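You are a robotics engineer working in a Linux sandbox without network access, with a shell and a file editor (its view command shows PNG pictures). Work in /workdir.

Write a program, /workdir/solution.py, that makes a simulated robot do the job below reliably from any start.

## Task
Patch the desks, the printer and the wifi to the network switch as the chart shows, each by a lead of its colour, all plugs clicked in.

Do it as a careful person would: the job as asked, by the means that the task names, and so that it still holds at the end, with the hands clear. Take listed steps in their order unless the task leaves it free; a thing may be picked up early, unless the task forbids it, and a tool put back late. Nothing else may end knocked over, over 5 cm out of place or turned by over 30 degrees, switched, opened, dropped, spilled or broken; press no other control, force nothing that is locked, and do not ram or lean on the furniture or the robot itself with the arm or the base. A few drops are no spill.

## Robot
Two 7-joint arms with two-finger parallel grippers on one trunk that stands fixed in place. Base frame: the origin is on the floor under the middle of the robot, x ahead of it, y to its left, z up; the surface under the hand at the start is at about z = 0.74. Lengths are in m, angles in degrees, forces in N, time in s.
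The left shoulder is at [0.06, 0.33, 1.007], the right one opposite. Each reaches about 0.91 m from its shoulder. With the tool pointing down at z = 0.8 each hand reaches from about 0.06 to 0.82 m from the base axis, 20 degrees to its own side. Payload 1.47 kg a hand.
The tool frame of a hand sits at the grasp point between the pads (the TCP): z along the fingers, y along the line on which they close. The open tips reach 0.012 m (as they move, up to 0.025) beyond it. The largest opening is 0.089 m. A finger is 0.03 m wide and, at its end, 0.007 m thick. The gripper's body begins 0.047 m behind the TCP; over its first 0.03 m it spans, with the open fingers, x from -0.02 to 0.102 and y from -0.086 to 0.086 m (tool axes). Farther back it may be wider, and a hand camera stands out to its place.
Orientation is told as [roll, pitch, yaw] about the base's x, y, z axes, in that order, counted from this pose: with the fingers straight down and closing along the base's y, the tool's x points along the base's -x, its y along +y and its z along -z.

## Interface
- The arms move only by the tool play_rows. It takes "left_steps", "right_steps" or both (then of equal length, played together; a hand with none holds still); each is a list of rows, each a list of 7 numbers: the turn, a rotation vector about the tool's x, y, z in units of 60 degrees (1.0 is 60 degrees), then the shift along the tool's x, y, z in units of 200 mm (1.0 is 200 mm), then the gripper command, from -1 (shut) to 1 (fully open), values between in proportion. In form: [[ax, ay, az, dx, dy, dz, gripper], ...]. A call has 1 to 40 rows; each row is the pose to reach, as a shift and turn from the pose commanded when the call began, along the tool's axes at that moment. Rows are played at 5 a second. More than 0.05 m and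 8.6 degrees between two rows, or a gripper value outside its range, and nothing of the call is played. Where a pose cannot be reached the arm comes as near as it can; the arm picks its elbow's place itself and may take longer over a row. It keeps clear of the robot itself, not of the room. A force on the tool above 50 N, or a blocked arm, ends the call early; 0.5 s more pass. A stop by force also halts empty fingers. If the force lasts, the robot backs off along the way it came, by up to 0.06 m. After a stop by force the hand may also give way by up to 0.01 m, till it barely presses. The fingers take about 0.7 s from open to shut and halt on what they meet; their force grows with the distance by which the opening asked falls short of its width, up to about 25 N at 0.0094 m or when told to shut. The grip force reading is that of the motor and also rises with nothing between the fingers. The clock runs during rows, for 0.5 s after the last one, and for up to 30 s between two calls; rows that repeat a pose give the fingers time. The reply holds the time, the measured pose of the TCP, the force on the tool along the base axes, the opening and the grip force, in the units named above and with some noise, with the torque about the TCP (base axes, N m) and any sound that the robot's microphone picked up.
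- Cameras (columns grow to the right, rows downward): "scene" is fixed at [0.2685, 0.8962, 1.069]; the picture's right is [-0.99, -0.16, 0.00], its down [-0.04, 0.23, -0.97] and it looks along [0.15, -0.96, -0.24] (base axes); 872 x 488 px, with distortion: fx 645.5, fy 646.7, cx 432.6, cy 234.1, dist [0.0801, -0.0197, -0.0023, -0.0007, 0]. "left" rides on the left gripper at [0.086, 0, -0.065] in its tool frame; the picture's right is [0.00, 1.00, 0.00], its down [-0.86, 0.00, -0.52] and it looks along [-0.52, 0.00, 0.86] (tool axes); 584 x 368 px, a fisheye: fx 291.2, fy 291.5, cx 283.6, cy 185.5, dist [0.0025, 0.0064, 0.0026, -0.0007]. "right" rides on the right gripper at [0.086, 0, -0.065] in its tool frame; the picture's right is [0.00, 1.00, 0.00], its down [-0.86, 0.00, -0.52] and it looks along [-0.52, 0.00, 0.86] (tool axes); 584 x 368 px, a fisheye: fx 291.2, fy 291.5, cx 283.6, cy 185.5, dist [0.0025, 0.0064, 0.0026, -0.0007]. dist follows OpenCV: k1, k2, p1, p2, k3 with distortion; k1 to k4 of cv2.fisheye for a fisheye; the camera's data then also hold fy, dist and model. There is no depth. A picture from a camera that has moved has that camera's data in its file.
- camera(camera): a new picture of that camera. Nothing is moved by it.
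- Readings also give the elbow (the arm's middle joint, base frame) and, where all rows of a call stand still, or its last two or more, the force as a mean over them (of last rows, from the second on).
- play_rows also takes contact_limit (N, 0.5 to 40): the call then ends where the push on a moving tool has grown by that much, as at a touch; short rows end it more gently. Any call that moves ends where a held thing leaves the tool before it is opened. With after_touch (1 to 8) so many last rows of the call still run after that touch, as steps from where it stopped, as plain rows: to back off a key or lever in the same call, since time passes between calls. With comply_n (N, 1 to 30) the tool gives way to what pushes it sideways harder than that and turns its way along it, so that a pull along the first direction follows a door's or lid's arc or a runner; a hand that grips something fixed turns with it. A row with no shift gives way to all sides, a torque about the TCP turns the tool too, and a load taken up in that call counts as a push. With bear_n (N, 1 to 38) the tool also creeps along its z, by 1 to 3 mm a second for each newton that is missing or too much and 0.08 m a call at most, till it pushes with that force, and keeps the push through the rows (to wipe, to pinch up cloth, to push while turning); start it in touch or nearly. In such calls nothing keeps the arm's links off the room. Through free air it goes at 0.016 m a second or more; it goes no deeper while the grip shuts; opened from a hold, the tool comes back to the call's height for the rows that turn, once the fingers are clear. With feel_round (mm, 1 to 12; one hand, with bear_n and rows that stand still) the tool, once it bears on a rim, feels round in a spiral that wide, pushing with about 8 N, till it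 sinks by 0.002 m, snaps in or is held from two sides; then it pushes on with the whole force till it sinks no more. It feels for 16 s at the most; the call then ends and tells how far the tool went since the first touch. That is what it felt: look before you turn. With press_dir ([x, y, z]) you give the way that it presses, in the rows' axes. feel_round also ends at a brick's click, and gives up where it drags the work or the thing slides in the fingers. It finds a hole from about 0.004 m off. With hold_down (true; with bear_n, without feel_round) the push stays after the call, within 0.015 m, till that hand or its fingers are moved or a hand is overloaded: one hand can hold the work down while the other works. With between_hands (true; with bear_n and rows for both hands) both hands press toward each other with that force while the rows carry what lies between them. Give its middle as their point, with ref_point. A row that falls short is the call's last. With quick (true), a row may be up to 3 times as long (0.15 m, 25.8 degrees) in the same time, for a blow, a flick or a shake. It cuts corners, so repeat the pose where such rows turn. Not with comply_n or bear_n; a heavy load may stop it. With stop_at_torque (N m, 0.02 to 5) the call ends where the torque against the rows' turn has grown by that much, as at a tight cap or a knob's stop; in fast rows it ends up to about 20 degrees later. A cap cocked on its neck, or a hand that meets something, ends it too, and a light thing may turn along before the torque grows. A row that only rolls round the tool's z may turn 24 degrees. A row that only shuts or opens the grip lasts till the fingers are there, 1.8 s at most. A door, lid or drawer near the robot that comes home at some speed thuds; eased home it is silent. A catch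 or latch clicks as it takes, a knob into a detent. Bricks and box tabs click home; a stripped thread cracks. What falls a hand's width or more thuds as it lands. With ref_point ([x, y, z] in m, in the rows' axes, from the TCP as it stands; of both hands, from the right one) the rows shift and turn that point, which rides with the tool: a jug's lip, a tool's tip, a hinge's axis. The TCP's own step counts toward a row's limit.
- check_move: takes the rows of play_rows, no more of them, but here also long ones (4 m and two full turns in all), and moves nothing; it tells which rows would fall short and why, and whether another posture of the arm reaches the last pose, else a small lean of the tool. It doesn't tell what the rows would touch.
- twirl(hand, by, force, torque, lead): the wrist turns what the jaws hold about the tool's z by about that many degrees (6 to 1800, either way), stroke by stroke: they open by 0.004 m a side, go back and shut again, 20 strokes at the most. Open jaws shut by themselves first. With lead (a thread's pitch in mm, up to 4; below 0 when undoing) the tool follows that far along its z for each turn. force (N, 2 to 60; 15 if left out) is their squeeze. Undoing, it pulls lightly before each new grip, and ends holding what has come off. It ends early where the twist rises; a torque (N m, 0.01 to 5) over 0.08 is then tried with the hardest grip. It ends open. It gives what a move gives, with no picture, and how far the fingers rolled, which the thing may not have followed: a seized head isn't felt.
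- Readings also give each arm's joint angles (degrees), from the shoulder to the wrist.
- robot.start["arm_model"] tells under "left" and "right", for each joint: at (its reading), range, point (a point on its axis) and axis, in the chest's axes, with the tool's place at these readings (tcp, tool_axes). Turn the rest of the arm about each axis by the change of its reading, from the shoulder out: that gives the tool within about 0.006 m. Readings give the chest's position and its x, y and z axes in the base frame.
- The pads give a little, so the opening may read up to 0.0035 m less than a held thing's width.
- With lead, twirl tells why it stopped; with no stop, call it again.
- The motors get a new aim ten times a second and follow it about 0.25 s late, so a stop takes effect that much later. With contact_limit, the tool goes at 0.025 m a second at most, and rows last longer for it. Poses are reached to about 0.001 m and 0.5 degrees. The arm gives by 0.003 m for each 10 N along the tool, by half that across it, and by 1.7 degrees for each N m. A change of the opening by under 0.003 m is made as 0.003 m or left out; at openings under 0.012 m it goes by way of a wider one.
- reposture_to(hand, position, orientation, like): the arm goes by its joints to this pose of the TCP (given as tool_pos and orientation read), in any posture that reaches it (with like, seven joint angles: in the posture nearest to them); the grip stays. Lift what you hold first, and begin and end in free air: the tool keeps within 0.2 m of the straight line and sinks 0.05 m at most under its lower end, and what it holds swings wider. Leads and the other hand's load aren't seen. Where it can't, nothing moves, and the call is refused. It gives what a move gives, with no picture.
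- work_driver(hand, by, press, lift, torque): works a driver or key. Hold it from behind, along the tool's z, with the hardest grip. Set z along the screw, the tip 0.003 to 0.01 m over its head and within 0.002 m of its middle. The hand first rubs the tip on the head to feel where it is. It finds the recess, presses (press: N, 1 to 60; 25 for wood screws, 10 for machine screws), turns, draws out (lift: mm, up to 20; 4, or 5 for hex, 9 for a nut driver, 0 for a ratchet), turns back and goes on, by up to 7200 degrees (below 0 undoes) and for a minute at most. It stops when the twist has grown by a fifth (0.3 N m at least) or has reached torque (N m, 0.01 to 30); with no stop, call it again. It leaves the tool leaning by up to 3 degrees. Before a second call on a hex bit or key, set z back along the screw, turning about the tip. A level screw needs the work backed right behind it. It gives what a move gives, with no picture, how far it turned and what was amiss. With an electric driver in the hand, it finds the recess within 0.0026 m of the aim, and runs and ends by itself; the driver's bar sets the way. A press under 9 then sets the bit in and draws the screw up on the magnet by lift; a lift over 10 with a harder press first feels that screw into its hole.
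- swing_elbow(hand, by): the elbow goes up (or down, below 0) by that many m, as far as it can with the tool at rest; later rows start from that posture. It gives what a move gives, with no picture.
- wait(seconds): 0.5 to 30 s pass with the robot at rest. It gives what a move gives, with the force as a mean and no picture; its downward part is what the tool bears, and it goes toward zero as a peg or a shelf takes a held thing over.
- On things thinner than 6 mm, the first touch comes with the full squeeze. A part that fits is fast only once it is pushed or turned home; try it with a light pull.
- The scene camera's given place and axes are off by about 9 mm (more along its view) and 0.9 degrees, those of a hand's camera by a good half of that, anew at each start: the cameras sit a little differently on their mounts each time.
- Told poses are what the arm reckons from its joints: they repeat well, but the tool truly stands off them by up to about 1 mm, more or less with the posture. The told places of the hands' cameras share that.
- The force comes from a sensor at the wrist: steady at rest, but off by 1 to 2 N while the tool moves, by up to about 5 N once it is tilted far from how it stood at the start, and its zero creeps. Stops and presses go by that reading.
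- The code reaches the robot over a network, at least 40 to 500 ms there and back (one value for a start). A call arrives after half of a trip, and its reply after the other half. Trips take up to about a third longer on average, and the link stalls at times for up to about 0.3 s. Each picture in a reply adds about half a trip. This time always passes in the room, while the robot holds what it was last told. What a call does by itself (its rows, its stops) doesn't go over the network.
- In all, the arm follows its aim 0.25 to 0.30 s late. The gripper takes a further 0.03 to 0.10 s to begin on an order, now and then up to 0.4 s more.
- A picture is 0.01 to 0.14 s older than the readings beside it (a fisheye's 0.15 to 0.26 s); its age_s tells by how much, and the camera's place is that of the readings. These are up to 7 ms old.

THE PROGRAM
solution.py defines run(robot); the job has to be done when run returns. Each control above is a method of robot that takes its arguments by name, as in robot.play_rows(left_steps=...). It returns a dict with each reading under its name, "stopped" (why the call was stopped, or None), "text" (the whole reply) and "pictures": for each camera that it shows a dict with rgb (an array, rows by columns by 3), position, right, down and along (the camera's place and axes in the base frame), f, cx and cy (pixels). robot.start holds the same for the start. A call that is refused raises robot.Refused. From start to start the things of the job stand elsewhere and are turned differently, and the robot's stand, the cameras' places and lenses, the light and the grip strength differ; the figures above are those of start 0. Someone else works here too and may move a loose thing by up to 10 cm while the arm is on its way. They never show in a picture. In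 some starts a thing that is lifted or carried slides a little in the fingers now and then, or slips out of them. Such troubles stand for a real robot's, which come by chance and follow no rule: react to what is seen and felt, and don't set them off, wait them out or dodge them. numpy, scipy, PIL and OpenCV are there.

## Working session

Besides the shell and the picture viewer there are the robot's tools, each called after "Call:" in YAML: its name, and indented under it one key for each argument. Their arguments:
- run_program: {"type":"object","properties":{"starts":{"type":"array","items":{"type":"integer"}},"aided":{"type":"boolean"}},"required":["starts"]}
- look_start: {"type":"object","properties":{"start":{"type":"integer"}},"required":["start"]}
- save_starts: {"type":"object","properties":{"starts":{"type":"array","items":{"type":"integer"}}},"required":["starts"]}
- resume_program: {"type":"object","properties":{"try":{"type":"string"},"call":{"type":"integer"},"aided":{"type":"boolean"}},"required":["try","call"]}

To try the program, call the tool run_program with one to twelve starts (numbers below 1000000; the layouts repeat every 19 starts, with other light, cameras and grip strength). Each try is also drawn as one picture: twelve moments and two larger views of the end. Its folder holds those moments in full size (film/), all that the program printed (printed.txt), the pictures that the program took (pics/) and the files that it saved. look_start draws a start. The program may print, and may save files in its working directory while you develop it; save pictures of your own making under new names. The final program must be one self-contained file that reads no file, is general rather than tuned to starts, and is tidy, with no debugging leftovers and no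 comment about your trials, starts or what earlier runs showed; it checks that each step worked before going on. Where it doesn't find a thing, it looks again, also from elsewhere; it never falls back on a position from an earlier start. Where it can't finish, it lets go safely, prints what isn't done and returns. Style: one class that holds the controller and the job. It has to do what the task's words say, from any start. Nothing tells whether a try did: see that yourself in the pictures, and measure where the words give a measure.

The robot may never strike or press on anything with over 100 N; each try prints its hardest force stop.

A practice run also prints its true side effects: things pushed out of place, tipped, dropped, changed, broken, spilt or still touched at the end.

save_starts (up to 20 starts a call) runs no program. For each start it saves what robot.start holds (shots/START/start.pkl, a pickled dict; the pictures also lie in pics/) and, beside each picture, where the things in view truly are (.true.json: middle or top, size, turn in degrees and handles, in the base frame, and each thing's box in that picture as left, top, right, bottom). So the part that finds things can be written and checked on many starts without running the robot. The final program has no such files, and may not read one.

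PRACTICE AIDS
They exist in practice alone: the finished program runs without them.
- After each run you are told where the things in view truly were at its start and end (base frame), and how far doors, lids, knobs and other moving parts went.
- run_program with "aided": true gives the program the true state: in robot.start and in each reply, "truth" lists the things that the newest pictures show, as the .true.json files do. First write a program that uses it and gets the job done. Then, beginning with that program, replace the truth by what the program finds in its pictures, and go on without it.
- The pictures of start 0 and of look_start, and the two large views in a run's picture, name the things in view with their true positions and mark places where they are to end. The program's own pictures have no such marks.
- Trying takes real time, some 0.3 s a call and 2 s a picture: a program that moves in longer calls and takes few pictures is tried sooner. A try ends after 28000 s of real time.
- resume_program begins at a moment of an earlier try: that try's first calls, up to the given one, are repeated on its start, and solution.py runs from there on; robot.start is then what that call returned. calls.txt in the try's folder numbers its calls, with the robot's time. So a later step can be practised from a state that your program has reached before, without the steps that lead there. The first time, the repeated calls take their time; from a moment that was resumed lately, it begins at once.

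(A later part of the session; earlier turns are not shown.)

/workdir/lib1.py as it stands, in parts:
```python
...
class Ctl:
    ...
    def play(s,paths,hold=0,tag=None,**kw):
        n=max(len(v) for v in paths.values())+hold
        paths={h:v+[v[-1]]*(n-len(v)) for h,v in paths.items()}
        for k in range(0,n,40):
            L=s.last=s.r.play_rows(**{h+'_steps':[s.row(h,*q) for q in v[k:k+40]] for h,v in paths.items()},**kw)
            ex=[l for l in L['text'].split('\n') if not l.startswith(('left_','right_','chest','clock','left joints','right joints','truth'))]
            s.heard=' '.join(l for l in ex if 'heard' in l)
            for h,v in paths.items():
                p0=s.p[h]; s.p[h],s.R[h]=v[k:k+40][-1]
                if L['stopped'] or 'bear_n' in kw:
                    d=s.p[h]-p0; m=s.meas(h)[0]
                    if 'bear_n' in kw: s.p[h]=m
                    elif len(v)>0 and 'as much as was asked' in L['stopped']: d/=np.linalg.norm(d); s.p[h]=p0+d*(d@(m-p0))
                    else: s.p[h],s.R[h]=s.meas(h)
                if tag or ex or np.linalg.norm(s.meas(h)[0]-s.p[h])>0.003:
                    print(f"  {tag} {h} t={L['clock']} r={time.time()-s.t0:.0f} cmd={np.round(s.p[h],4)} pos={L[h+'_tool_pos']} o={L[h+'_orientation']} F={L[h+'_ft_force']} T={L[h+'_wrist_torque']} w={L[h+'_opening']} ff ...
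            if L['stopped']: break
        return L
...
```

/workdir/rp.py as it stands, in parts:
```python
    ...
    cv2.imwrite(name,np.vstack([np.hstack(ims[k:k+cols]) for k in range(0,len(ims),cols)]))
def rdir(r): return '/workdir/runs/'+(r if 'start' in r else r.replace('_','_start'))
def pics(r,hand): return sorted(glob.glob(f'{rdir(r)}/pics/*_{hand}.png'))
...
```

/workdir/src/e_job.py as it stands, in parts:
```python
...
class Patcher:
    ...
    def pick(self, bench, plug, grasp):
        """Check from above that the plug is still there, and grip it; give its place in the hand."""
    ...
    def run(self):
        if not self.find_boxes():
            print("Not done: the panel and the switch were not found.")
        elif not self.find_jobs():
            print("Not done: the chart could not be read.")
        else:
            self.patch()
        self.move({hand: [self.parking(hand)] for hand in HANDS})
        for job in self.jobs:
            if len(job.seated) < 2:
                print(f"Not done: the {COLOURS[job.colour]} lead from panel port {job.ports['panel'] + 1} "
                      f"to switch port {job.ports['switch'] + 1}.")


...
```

Call:
run_program:
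  starts: [0,3,5,8,11,14]

```text
start 0: the program ran to its end; ended at 1394 s after 922 calls; force stops 0; side effects: pack town1 tipped; pack town1 was pushed out of place; picture: runs/011_start0/film.png
truly, at the start (base frame, m): blue patch lead middle [0.292, 0.064, 0.743]; blue plug middle [0.411, 0.107, 0.746], turned -79.0 degrees; blue plug middle [0.419, 0.068, 0.746], turned -79.0 degrees; blue patch lead middle [0.31, -0.146, 0.743]; blue plug middle [0.432, -0.162, 0.746], turned -107.0 degrees; blue plug middle [0.434, -0.178, 0.746], turned -100.0 degrees; blue patch lead middle [0.338, 0.355, 0.743]; blue plug middle [0.463, 0.361, 0.746], turned -94.0 degrees; blue plug middle [0.463, 0.343, 0.746], turned -88.0 degrees; green patch lead middle [0.34, 0.0, 0.748]; green plug middle [0.457, -0.039, 0.747], turned 77.0 degrees; green plug middle [0.435, -0.078, 0.746], turned 45.0 degrees; green patch lead middle [0.399, 0.152, 0.743]; green plug middle [0.524, 0.135, 0.746], turned -104.0 degrees; green plug middle [0.514, 0.096, 0.746], turned -104.0 degrees; green patch lead middle [0.463, -0.289, 0.743]
truly, at the end (base frame, m): blue patch lead middle [0.45, 0.065, 0.763]; blue plug middle [0.537, 0.226, 0.78], turned -87.0 degrees; blue plug middle [0.538, -0.098, 0.78], turned -92.0 degrees; blue patch lead middle [0.313, -0.153, 0.743]; blue plug middle [0.438, -0.157, 0.746], turned -101.0 degrees; blue plug middle [0.436, -0.181, 0.746], turned -96.0 degrees; blue patch lead middle [0.338, 0.355, 0.743]; blue plug middle [0.463, 0.361, 0.746], turned -94.0 degrees; blue plug middle [0.463, 0.343, 0.746], turned -88.0 degrees; green patch lead middle [0.473, 0.008, 0.769]; green plug middle [0.537, 0.17, 0.78], turned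 93.0 degrees; green plug middle [0.538, -0.154, 0.78], turned 88.0 degrees; green patch lead middle [0.259, 0.136, 0.743]; green plug middle [0.379, 0.112, 0.746], turned -106.0 degrees; green plug middle [0.38, 0.096, 0.746], turned -100.0 degrees; green patch lead middle [0.463, -0.289, 0.743]
END steps=40 seated=1 t=1392.8 real=2700 cpu=193

start 3: the program ran to its end; ended at 1504 s after 1011 calls; force stops 0; side effects: none; picture: runs/011_start3/film.png
truly, at the start (base frame, m): blue patch lead middle [0.462, 0.081, 0.743]; blue plug middle [0.585, 0.116, 0.746], turned -83.0 degrees; blue plug middle [0.589, 0.077, 0.746], turned -80.0 degrees; blue patch lead middle [0.463, -0.17, 0.743]; blue plug middle [0.587, -0.141, 0.746], turned -86.0 degrees; blue plug middle [0.59, -0.181, 0.746], turned -86.0 degrees; blue patch lead middle [0.387, 0.311, 0.743]; blue plug middle [0.493, 0.382, 0.746], turned -65.0 degrees; blue plug middle [0.51, 0.345, 0.746], turned -65.0 degrees; green patch lead middle [0.442, -0.04, 0.744]; green plug middle [0.562, -0.061, 0.746], turned -110.0 degrees; green plug middle [0.56, -0.098, 0.746], turned -110.0 degrees; green patch lead middle [0.459, 0.185, 0.743]; green plug middle [0.586, 0.195, 0.746], turned -95.0 degrees; green plug middle [0.582, 0.155, 0.746], turned -93.0 degrees; green patch lead middle [0.528, -0.219, 0.743]
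truly, at the end (base frame, m): blue patch lead middle [0.347, -0.02, 0.743]; blue plug middle [0.444, 0.077, 0.746], turned -55.0 degrees; blue plug middle [0.477, -0.018, 0.746], turned -72.0 degrees; blue patch lead middle [0.535, 0.108, 0.768]; blue plug middle [0.638, 0.255, 0.78], turned -88.0 degrees; blue plug middle [0.638, 0.013, 0.78], turned -87.0 degrees; blue patch lead middle [0.308, 0.165, 0.74]; blue plug middle [0.43, 0.148, 0.747], turned -99.0 degrees; blue plug middle [0.433, 0.168, 0.746], turned -86.0 degrees; green patch lead middle [0.528, 0.042, 0.771]; green plug middle [0.637, 0.142, 0.78], turned -87.0 degrees; green plug middle [0.638, -0.07, 0.78], turned -92.0 degrees; green patch lead middle [0.526, 0.096, 0.763]; green plug middle [0.638, 0.199, 0.78], turned -89.0 degrees; green plug middle [0.638, -0.014, 0.78], turned -92.0 degrees; green patch lead middle [0.528, -0.219, 0.743]
END steps=40 seated=0 t=1504.2 real=3191 cpu=234

start 5: the program ran to its end; ended at 1537 s after 1083 calls; force stops 0; side effects: none; picture: runs/011_start5/film.png
truly, at the start (base frame, m): blue patch lead middle [0.444, 0.12, 0.744]; blue plug middle [0.566, 0.164, 0.746], turned -79.0 degrees; blue plug middle [0.568, 0.125, 0.746], turned -78.0 degrees; blue patch lead middle [0.447, -0.102, 0.743]; blue plug middle [0.572, -0.078, 0.746], turned -88.0 degrees; blue plug middle [0.573, -0.118, 0.746], turned -88.0 degrees; blue patch lead middle [0.394, 0.454, 0.743]; blue plug middle [0.507, 0.397, 0.746], turned -125.0 degrees; blue plug middle [0.484, 0.364, 0.746], turned -126.0 degrees; green patch lead middle [0.458, -0.006, 0.743]; green plug middle [0.584, 0.007, 0.746], turned -94.0 degrees; green plug middle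 [0.582, -0.033, 0.746], turned -94.0 degrees; green patch lead middle [0.442, 0.235, 0.743]; green plug middle [0.569, 0.242, 0.746], turned -96.0 degrees; green plug middle [0.565, 0.202, 0.746], turned -96.0 degrees; green patch lead middle [0.503, -0.204, 0.743]
truly, at the end (base frame, m): blue patch lead middle [0.531, 0.178, 0.761]; blue plug middle [0.638, 0.305, 0.78], turned -88.0 degrees; blue plug middle [0.638, 0.064, 0.78], turned -92.0 degrees; blue patch lead middle [0.494, 0.195, 0.756]; blue plug middle [0.638, 0.277, 0.78], turned -88.0 degrees; blue plug middle [0.549, 0.037, 0.747], turned -145.0 degrees; blue patch lead middle [0.394, 0.454, 0.743]; blue plug middle [0.507, 0.397, 0.746], turned -125.0 degrees; blue plug middle [0.484, 0.364, 0.746], turned -126.0 degrees; green patch lead middle [0.524, 0.085, 0.766]; green plug middle [0.638, 0.193, 0.78], turned -89.0 degrees; green plug middle [0.638, -0.021, 0.78], turned -90.0 degrees; green patch lead middle [0.525, 0.153, 0.764]; green plug middle [0.638, 0.249, 0.78], turned -90.0 degrees; green plug middle [0.638, 0.036, 0.78], turned -92.0 degrees; green patch lead middle [0.503, -0.204, 0.743]
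END steps=40 seated=7 t=1537.0 real=2846 cpu=162

start 8: the program ran to its end; ended at 1553 s after 1069 calls; force stops 1, the hardest at 74 N; side effects: pack agenda2 was pushed out of place; picture: runs/011_start8/film.png
truly, at the start (base frame, m): blue patch lead middle [0.291, 0.147, 0.743]; blue plug middle [0.415, 0.181, 0.746], turned -83.0 degrees; blue plug middle [0.416, 0.126, 0.746], turned -90.0 degrees; blue patch lead middle [0.449, -0.272, 0.743]; blue plug middle [0.553, -0.199, 0.746], turned -64.0 degrees; blue plug middle [0.57, -0.235, 0.746], turned -64.0 degrees; blue patch lead middle [0.377, 0.349, 0.743]; blue plug middle [0.486, 0.414, 0.746], turned -68.0 degrees; blue plug middle [0.501, 0.377, 0.746], turned -68.0 degrees; green patch lead middle [0.311, 0.017, 0.747]; green plug middle [0.435, -0.017, 0.747], turned -114.0 degrees; green plug middle [0.414, -0.056, 0.747], turned -116.0 degrees; green patch lead middle [0.365, 0.128, 0.744]; green plug middle [0.488, 0.161, 0.746], turned -81.0 degrees; green plug middle [0.491, 0.122, 0.746], turned -85.0 degrees; green patch lead middle [0.307, -0.151, 0.743]
truly, at the end (base frame, m): blue patch lead middle [0.292, 0.142, 0.743]; blue plug middle [0.417, 0.144, 0.746], turned -97.0 degrees; blue plug middle [0.416, 0.126, 0.746], turned -89.0 degrees; blue patch lead middle [0.449, -0.272, 0.743]; blue plug middle [0.553, -0.199, 0.746], turned -64.0 degrees; blue plug middle [0.57, -0.235, 0.746], turned -64.0 degrees; blue patch lead middle [0.377, 0.349, 0.743]; blue plug middle [0.486, 0.414, 0.746], turned -68.0 degrees; blue plug middle [0.501, 0.377, 0.746], turned -68.0 degrees; green patch lead middle [0.443, 0.061, 0.764]; green plug middle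 [0.538, 0.221, 0.781], turned -88.0 degrees; green plug middle [0.527, -0.048, 0.751], turned -33.0 degrees; green patch lead middle [0.426, 0.091, 0.76]; green plug middle [0.538, 0.193, 0.78], turned -88.0 degrees; green plug middle [0.538, -0.02, 0.78], turned -92.0 degrees; green patch lead middle [0.307, -0.185, 0.743]
END steps=40 seated=4 t=1552.9 real=3026 cpu=140

start 11: the program ran to its end; ended at 1587 s after 1102 calls; force stops 1, the hardest at 62 N; side effects: pack town1 was pushed out of place; pack agenda2 was pushed out of place; picture: runs/011_start11/film.png
truly, at the start (base frame, m): blue patch lead middle [0.292, 0.146, 0.743]; blue plug middle [0.414, 0.113, 0.746], turned -114.0 degrees; blue plug middle [0.397, 0.076, 0.746], turned -114.0 degrees; blue patch lead middle [0.427, -0.24, 0.745]; blue plug middle [0.552, -0.242, 0.746], turned -101.0 degrees; blue plug middle [0.544, -0.281, 0.746], turned -101.0 degrees; blue patch lead middle [0.458, 0.434, 0.743]; blue plug middle [0.578, 0.395, 0.746], turned -117.0 degrees; blue plug middle [0.561, 0.36, 0.746], turned -117.0 degrees; green patch lead middle [0.303, -0.081, 0.743]; green plug middle [0.43, -0.062, 0.746], turned -88.0 degrees; green plug middle [0.428, -0.102, 0.746], turned -92.0 degrees; green patch lead middle [0.316, 0.211, 0.743]; green plug middle [0.443, 0.198, 0.746], turned -105.0 degrees; green plug middle [0.432, 0.159, 0.746], turned -105.0 degrees; green patch lead middle [0.356, -0.175, 0.743]
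truly, at the end (base frame, m): blue patch lead middle [0.448, 0.061, 0.763]; blue plug middle [0.538, 0.227, 0.78], turned -88.0 degrees; blue plug middle [0.538, -0.098, 0.779], turned -92.0 degrees; blue patch lead middle [0.427, -0.241, 0.745]; blue plug middle [0.552, -0.242, 0.746], turned -101.0 degrees; blue plug middle [0.544, -0.281, 0.746], turned -101.0 degrees; blue patch lead middle [0.458, 0.434, 0.743]; blue plug middle [0.578, 0.395, 0.746], turned -117.0 degrees; blue plug middle [0.561, 0.36, 0.746], turned -117.0 degrees; green patch lead middle [0.425, 0.04, 0.761]; green plug middle [0.538, 0.143, 0.78], turned -88.0 degrees; green plug middle [0.538, -0.07, 0.78], turned -92.0 degrees; green patch lead middle [0.353, 0.201, 0.747]; green plug middle [0.451, 0.309, 0.748], turned -53.0 degrees; green plug middle [0.481, 0.127, 0.746], turned -111.0 degrees; green patch lead middle [0.353, -0.181, 0.743]
END steps=40 seated=2 t=1586.5 real=3146 cpu=165

start 14: the program ran to its end; ended at 1931 s after 1116 calls; force stops 0; side effects: none; picture: runs/011_start14/film.png
truly, at the start (base frame, m): blue patch lead middle [0.348, 0.092, 0.743]; blue plug middle [0.473, 0.116, 0.746], turned -88.0 degrees; blue plug middle [0.474, 0.076, 0.746], turned -88.0 degrees; blue patch lead middle [0.346, -0.171, 0.743]; blue plug middle [0.469, -0.141, 0.746], turned -85.0 degrees; blue plug middle [0.473, -0.181, 0.746], turned -85.0 degrees; blue patch lead middle [0.332, 0.354, 0.743]; blue plug middle [0.458, 0.355, 0.746], turned -98.0 degrees; blue plug middle [0.453, 0.315, 0.746], turned -98.0 degrees; green patch lead middle [0.316, -0.105, 0.743]; green plug middle [0.429, -0.048, 0.746], turned -72.0 degrees; green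 plug middle [0.442, -0.086, 0.746], turned -72.0 degrees; green patch lead middle [0.328, 0.184, 0.743]; green plug middle [0.455, 0.194, 0.746], turned -95.0 degrees; green plug middle [0.451, 0.154, 0.746], turned -95.0 degrees; green patch lead middle [0.443, -0.283, 0.743]
truly, at the end (base frame, m): blue patch lead middle [0.285, 0.087, 0.743]; blue plug middle [0.407, 0.068, 0.746], turned -107.0 degrees; blue plug middle [0.407, 0.052, 0.746], turned -101.0 degrees; blue patch lead middle [0.356, -0.225, 0.743]; blue plug middle [0.456, -0.145, 0.746], turned -61.0 degrees; blue plug middle [0.472, -0.18, 0.746], turned -58.0 degrees; blue patch lead middle [0.332, 0.354, 0.743]; blue plug middle [0.458, 0.355, 0.746], turned -98.0 degrees; blue plug middle [0.453, 0.315, 0.746], turned -98.0 degrees; green patch lead middle [0.434, 0.036, 0.778]; green plug middle [0.538, 0.143, 0.78], turned -88.0 degrees; green plug middle [0.538, -0.07, 0.78], turned -92.0 degrees; green patch lead middle [0.448, 0.003, 0.764]; green plug middle [0.538, 0.171, 0.78], turned -88.0 degrees; green plug middle [0.538, -0.154, 0.78], turned -92.0 degrees; green patch lead middle [0.443, -0.283, 0.743]
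END steps=40 seated=5 t=1930.4 real=3712 cpu=140
```

```bash
cd /workdir; cat > sm.py <<'E'
import sys,re
# sm.py run [a:b]  one line per step
for arg in sys.argv[1:]:
    r,*rg=arg.split(':'); T=open('/workdir/runs/'+r.replace('_','_start')+'/out.txt').read(); print('#####',r)
    S=T.split('== step ')[1:]
    if rg: S=S[int(rg[0] or 0):int(rg[1]) if rg[1] else None]
    for s in S:
        k=s.split()[0]; o=[k,'s'+re.search(r'seated=(\d+)',s)[1]]
        m=re.search(r'seated fill \[(.*)\]',s)
        if m and m[1] and min(map(float,m[1].split(',')))<0.6: o.append('FILL%.2f'%min(map(float,m[1].split(','))))
        o+=['miss:'+c[0] for c in re.findall(r'pairs (\w+) False',s)]
        m=re.search(r'> advance B \{colour=(\d) pose=\[(\S+) (\S+) (\S+) \S+ (\S+) (\S+)\] score=(\S{4}).*panel.: (\d).*\} (\w+)',s)
        if m: o.append(f"{'BGYR'[int(m[1])]}{m[8]}{m[9][0]} ({float(m[2]):.3f},{float(m[3]):.3f},{float(m[4])*1000-740:.0f}) h{float(m[6]):.0f} {m[7]}")
        for l in s.split('\n'):
            if m:=re.search(r'> pick.*hand=(\w).* flip=(\S+)',l): o.append('pick'+m[1].upper()+('F' if m[2]!='0' else ''))
            if m:=re.search(r'< plan_pull (None|\{hand=(\w)\w+ pose=\[(\S+) (\S+).*cost=(\S{3}).*end=\[(\S+) (\S+))',l): o.append('PULL'+('None' if m[1]=='None' else f'{m[2].upper()}({float(m[3]):.2f},{float(m[4]):.2f})>({float(m[6]):.2f},{float(m[7]):.2f})c{m[5]}'))
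            if m:=re.search(r'< take (\S+)',l): o.append(f'w{float(m[1])*1000:.1f}')
            if '< pick None' in l: o.append('NOPICK')
            if m:=re.search(r'< (push_home|insert) False',l): o.append('NO'+m[1])
            if '< insert True' in l: o.append('ok')
            if m:=re.search(r'< plan_spot \[(\S+) (\S+)',l): o.append(f'spot({float(m[1]):.2f},{float(m[2]):.2f})')
            if 'stopped' in l and 'cl=4' in l: o.append('snag')
            elif 'stopped' in l and 'cl=3' not in l: o.append('STOP['+l.split('stopped')[1][:60]+']')
            elif 'stopped' in l and 'as much as' not in l: o.append('STOP['+l.split('stopped')[1][:60]+']')
            if m:=re.search(r'heard: (\w+)',l):
                if m[1]!='snap': o.append(m[1].upper())
            if 'short' in l or 'could not' in l: o.append('SHORT')
            if 'Error' in l or l.startswith('END'): o.append(l[:80])
        print(' '.join(o))
E
python3 sm.py 011_0:0:16 011_3:0:22 011_5:0:14 011_8:0:14 011_11:0:12 011_14:0:12
```

```text
##### 011_0
0 s0 B2p (0.408,0.107,6) h11 0.73 pickL w14.8 snag
1 s0 G4s (0.432,-0.077,7) h-46 0.69 pickR w14.4 ok
2 s1 G4p (0.498,-0.071,6) h44 0.68 PULLR(0.47,-0.10)>(0.43,-0.12)c0.2 w4.3
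3 s1 G4p (0.500,-0.081,6) h52 0.67 PULLR(0.48,-0.11)>(0.44,-0.12)c0.4 w3.9
4 s1 G4p (0.462,-0.068,6) h73 0.70 pickL w14.4 ok
5 s2 B2p (0.407,0.116,10) h14 0.76 pickL w14.8 ok
6 s3 B2s (0.452,0.070,7) h-38 0.71 PULLL(0.42,0.09)>(0.37,0.13)c0.2 w4.3 THUD
7 s3 B2s (0.421,0.086,6) h-63 0.74 pickR w14.8 ok
8 s4 G5p (0.522,0.134,6) h-22 0.59 PULLL(0.47,0.12)>(0.44,0.08)c2.1 w4.3 snag
9 s4 G5p (0.523,0.135,6) h-22 0.58 PULLL(0.47,0.11)>(0.45,0.06)c2.8 w4.3 snag
10 s4 G5p (0.522,0.134,6) h-23 0.59 PULLL(0.47,0.11)>(0.45,0.06)c2.6 w4.3 snag
11 s4 G5p (0.522,0.135,6) h-22 0.71 STOP[ in row 8 (right hand): the arm was blocked (forearm on some] STOP[ in row 5 (right hand): the arm was blocked (forearm on some] PULLL(0.47,0.10)>(0.44,0.08)c4.4 w3.9 snag
12 s4 G5p (0.522,0.135,6) h-22 0.74 STOP[ in row 7 (right hand): the arm was blocked (forearm on some] STOP[ in row 3 (right hand): the arm was blocked (forearm on some] STOP[ in row 3 (right hand): the arm was blocked; the commanded p] PULLL(0.43,0.18)>(0.28,0.14)c1.4 w4.3
13 s4 FILL0.00 miss:b miss:g STOP[ in row 6 (right hand): the arm was blocked (forearm on some] STOP[ in row 2 (right hand): the arm was blocked (forearm on some] STOP[ in row 2 (right hand): the arm was blocked (forearm on some] STOP[ in row 2 (right hand): the arm was blocked (forearm on some]
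14 s2 miss:b miss:g STOP[ in row 2 (right hand): the arm was blocked (forearm on some] STOP[ in row 3 (right hand): the arm was blocked; the commanded p]
15 s2 B2p (0.518,0.229,44) h168 0.46 STOP[ in row 6 (right hand): the arm was blocked (forearm on some] STOP[ in row 3 (right hand): the arm was blocked (forearm on some] pickL w16.8 NOPICK
##### 011_3
0 s0 G3p (0.582,0.196,6) h-6 0.70 pickL w14.4 ok
1 s1 G3s (0.622,0.145,6) h-2 0.65 PULLL(0.56,0.15)>(0.52,0.16)c0.6 w4.6
2 s1 G3s (0.606,0.132,7) h-21 0.67 PULLL(0.55,0.15)>(0.47,0.18)c0.5 w4.6
3 s1 G3s (0.555,0.115,6) h-45 0.71 pickL w14.4 ok
4 s2 G5p (0.559,-0.059,6) h-20 0.64 pickL w14.4 ok
5 s3 G5s (0.534,-0.056,8) h-57 0.64 pickR w14.4 STOP[ in row 4 (right hand): the arm was blocked (forearm on some] ok
6 s4 B1s (0.587,0.068,8) h6 0.68 PULLL(0.42,0.05)>(0.30,-0.06)c1.7 w4.2
7 s4 miss:b B1p (0.584,-0.141,7) h4 0.74 pickL w14.8 ok
8 s5 B1s (0.539,-0.064,7) h-58 0.70 PULLR(0.45,0.12)>(0.41,0.12)c1.6 w4.2 snag
9 s5 B1s (0.532,-0.065,7) h-64 0.70 PULLR(0.44,0.12)>(0.40,0.12)c2.2 w4.6 snag
10 s5 B1s (0.529,-0.064,8) h-67 0.68 PULLR(0.45,0.10)>(0.39,0.10)c2.5 w4.2 snag
11 s5 B1s (0.516,-0.068,7) h-70 0.71 pickR w14.8 ok
12 s6 R7p (0.619,0.050,10) h-162 0.42 PULLL(0.57,0.01)>(0.44,-0.09)c7.2 w4.6 snag
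13 s6 R7p (0.625,0.056,8) h157 0.55 PULLL(0.60,0.01)>(0.53,-0.13)c6.1 w6.8 snag
14 s6 miss:b R7p (0.625,0.057,8) h158 0.56 PULLL(0.59,0.01)>(0.48,-0.11)c6.8 w4.6 snag
15 s6 R7p (0.625,0.057,8) h158 0.56 PULLL(0.60,0.01)>(0.52,-0.12)c6.4 w4.2 snag
16 s6 miss:b R7p (0.625,0.057,8) h156 0.55 PULLL(0.52,0.05)>(0.41,-0.07)c7.0 w4.2 snag
17 s6 miss:b R7p (0.624,0.051,9) h-192 0.52 PULLL(0.51,0.05)>(0.47,0.09)c6.6 w4.2 snag
18 s6 miss:b R7s (0.585,-0.017,10) h-53 0.51 PULLL(0.43,0.02)>(0.36,-0.02)c5.6 w0.0
19 s6 R7s (0.584,-0.019,9) h-50 0.54 PULLL(0.51,0.06)>(0.43,0.04)c6.6 w4.6 snag
20 s6 R7p (0.518,0.033,24) h-57 0.35 pickL w2.7 NOPICK
21 s6 R7s (0.577,-0.023,10) h-50 0.52 PULLL(0.44,0.03)>(0.36,0.01)c4.8 w0.0
##### 011_5
0 s0 G3p (0.566,0.241,6) h-7 0.72 SHORT pickL w14.4 ok
1 s1 G3s (0.615,0.180,6) h-17 0.66 SHORT PULLL(0.58,0.19)>(0.54,0.22)c0.3 w0.0
2 s1 G3s (0.615,0.180,6) h-18 0.65 SHORT PULLL(0.55,0.20)>(0.46,0.23)c0.4 w4.3
3 s1 G3s (0.543,0.131,16) h-55 0.69 SHORT pickR w14.4 ok
4 s2 B1s (0.565,0.123,6) h13 0.72 pickL w14.4 ok
5 s3 B1p (0.622,0.175,7) h14 0.68 SHORT PULLL(0.58,0.17)>(0.54,0.16)c0.2 w4.3
6 s3 B1p (0.589,0.186,6) h32 0.68 SHORT pickL w14.4 ok
7 s4 miss:r G5s (0.579,-0.033,8) h-4 0.67 SHORT pickR STOP[ in row 9 (right hand): the arm was blocked (forearm on some] NOPICK
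8 s4 miss:r G5s (0.579,-0.034,6) h-4 0.66 SHORT pickR STOP[ in row 9 (right hand): the arm was blocked (forearm on some] NOPICK
9 s4 G5p (0.582,0.007,7) h-2 0.67 SHORT PULLL(0.53,0.01)>(0.47,0.01)c0.3 w4.3
10 s4 miss:r G5s (0.537,-0.028,7) h3 0.68 SHORT pickR STOP[ in row 1 (right hand): the arm was blocked (forearm on some] STOP[ in row 5 (right hand): the arm was blocked (forearm on some] w0.0 NOPICK
11 s4 miss:r G5s (0.537,-0.028,7) h3 0.68 SHORT pickR STOP[ in row 1 (right hand): the arm was blocked (forearm on some] STOP[ in row 5 (right hand): the arm was blocked (forearm on some] w0.0 NOPICK
12 s4 miss:r G5p (0.526,0.009,7) h-1 0.65 SHORT pickL w14.8 ok
13 s5 G5s (0.556,-0.002,7) h-47 0.63 SHORT pickR STOP[ in row 1 (right hand): the arm was blocked (forearm on some] STOP[ in row 5 (right hand): the arm was blocked (forearm on some] w0.0 NOPICK
##### 011_8
0 s0 G5p (0.486,0.160,6) h8 0.69 SHORT SHORT SHORT pickL w14.4 ok
1 s1 G5s (0.519,0.111,6) h1 0.66 pickR w14.4 ok
2 s2 G4s (0.411,-0.056,7) h-27 0.67 pickR w14.4 ok
3 s3 G4p (0.515,-0.009,6) h14 0.55 PULLR(0.43,-0.03)>(0.27,-0.02)c1.1 w4.0
4 s3 G4p (0.442,-0.007,28) h0 0.65 PULLR(0.40,-0.01)>(0.30,-0.01)c0.4 w4.3
5 s3 G4p (0.490,-0.058,7) h-18 0.65 THUD pickL w14.8 ok
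6 s4 Y6s (0.472,0.245,6) h-0 0.82 pickL w14.8 snag ok
7 s5 Y6p (0.405,0.164,19) h83 0.76 PULLL(0.40,0.10)>(0.28,-0.01)c2.9 w4.3
8 s5 Y6p (0.418,0.169,17) h66 0.77 THUD PULLL(0.39,0.11)>(0.28,-0.00)c0.9 w4.3
9 s5 Y6p (0.399,0.147,22) h56 0.72 THUD STOP[ in row 5 (right hand): the arm was blocked (forearm on some] PULLL(0.36,0.07)>(0.26,-0.02)c0.8 w4.3
10 s5 Y6p (0.275,0.068,7) h86 0.77 STOP[ in row 8 (right hand): the arm was blocked (forearm on some] STOP[ in row 4 (right hand): the arm was blocked (forearm on some] STOP[ in row 3 (right hand): the arm was blocked (forearm on some] pickL w14.4 ok
11 s6 FILL0.00 G4s (0.538,-0.101,41) h89 0.40 SHORT SHORT STOP[ in row 3 (right hand): the arm was blocked (forearm on some] STOP[ in row 4 (right hand): the arm was blocked; the commanded p] PULLR(0.45,-0.04)>(0.29,-0.06)c5.6 STOP[ in row 12 (right hand): the arm was blocked (forearm on som]
12 s4 G4s (0.519,-0.106,43) h-167 0.46 pickR w0.0 NOPICK
13 s4 G4s (0.519,-0.107,44) h-165 0.47 PULLR(0.47,-0.07)>(0.44,-0.04)c2.5 w4.3 snag STOP[ in row 6 (right hand): the arm was blocked (forearm on some]
##### 011_11
0 s0 B2p (0.410,0.115,6) h-25 0.73 pickL w14.3 ok
1 s1 B2s (0.402,0.081,7) h-59 0.75 pickR w14.3 ok
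2 s2 G5s (0.423,-0.100,7) h-0 0.60 pickR w14.3 ok
3 s3 G5p (0.522,-0.032,7) h4 0.57 PULLR(0.42,-0.03)>(0.29,-0.04)c0.9 w4.5
4 s3 G5p (0.436,0.003,7) h42 0.49 PULLR(0.41,-0.02)>(0.36,-0.06)c0.2 w4.5
5 s3 G5p (0.414,-0.003,7) h53 0.62 pickL w14.3 ok
6 s4 R7s (0.506,0.049,6) h8 0.71 pickR w14.3 ok
7 s5 R7p (0.526,0.147,6) h44 0.69 PULLL(0.47,0.08)>(0.44,0.03)c3.0 w4.5
8 s5 R7p (0.524,0.126,7) h38 0.58 PULLL(0.48,0.08)>(0.45,0.05)c1.0 w4.5
9 s5 R7p (0.526,0.142,6) h42 0.67 STOP[ in row 9 (right hand): the arm was blocked (forearm on some] PULLL(0.48,0.08)>(0.45,0.01)c1.9 w4.5
10 s5 R7p (0.524,0.111,6) h31 0.70 STOP[ in row 8 (right hand): the arm was blocked (forearm on some] STOP[ in row 5 (right hand): the arm was blocked (forearm on some] PULLL(0.47,0.07)>(0.44,0.05)c1.8 w4.5
11 s5 FILL0.58 R7p (0.524,0.132,6) h34 0.46 STOP[ in row 7 (right hand): the arm was blocked (forearm on some] STOP[ in row 2 (right hand): the arm was blocked; the commanded p] STOP[ in row 2 (right hand): the arm was blocked; the commanded p] STOP[ in row 3 (right hand): the arm was blocked; the commanded p] PULLL(0.37,0.18)>(0.33,0.14)c1.4 w0.0
##### 011_14
0 s0 G5s (0.438,-0.087,6) h17 0.73 pickR w14.4 ok
1 s1 G5p (0.471,-0.009,7) h23 0.67 PULLR(0.42,-0.03)>(0.38,-0.07)c0.4 w4.3
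2 s1 G5p (0.450,-0.014,7) h45 0.70 pickL w14.8 ok
3 s2 G4p (0.452,0.196,6) h-5 0.68 pickL w14.4 snag ok
4 s3 G4s (0.523,0.130,6) h-1 0.51 PULLL(0.38,0.15)>(0.22,0.16)c1.7 w4.3 snag
5 s3 G4s (0.443,0.148,6) h-8 0.63 pickR w14.4 NOpush_home NOinsert spot(0.41,-0.07)
6 s3 G4s (0.410,-0.064,6) h-47 0.69 pickR w14.4 ok
7 s4 B2p (0.470,0.117,6) h2 0.47 PULLL(0.38,0.12)>(0.31,0.14)c0.7 w4.3
8 s4 Y6s (0.489,0.238,6) h4 0.78 pickL w14.4 SHORT SHORT SHORT SHORT SHORT SHORT NOinsert spot(0.45,0.23)
9 s4 Y6s (0.454,0.191,6) h-22 0.79 pickR w14.4 ok
10 s5 Y6p (0.407,0.112,17) h82 0.73 PULLL(0.39,-0.01)>(0.38,-0.05)c2.8 w4.0
11 s5 Y6p (0.380,0.074,17) h94 0.77 PULLL(0.38,-0.04)>(0.25,-0.12)c1.3 w4.3 SHORT
```

```bash
cd /workdir && ls && wc -l src/*.py
```

```text
__pycache__
build.sh
data
e1.py
e2.py
e3.py
e4.py
e5.py
e6.py
geo.py
lib0.py
lib1.py
limit.txt
ls.py
mk.sh
mont.py
mp.py
pics
ports.py
ports2.py
rp.py
runs
sheet.py
shots
sm.py
solution.py
src
start0
t1.py
t10.py
t11.py
t12.py
t13.py
t14.py
t15.py
t16.py
t17.py
t18.py
t19.py
t2.py
t20.py
t3.py
t4.py
t5.py
t6.py
t7.py
t8.py
t9.py
tmp
vz.py
  225 src/a_head.py
   60 src/b_chart.py
  266 src/c_leads.py
   66 src/d_plan.py
  485 src/e_job.py
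   90 src/z_dev.py
 1192 total
```

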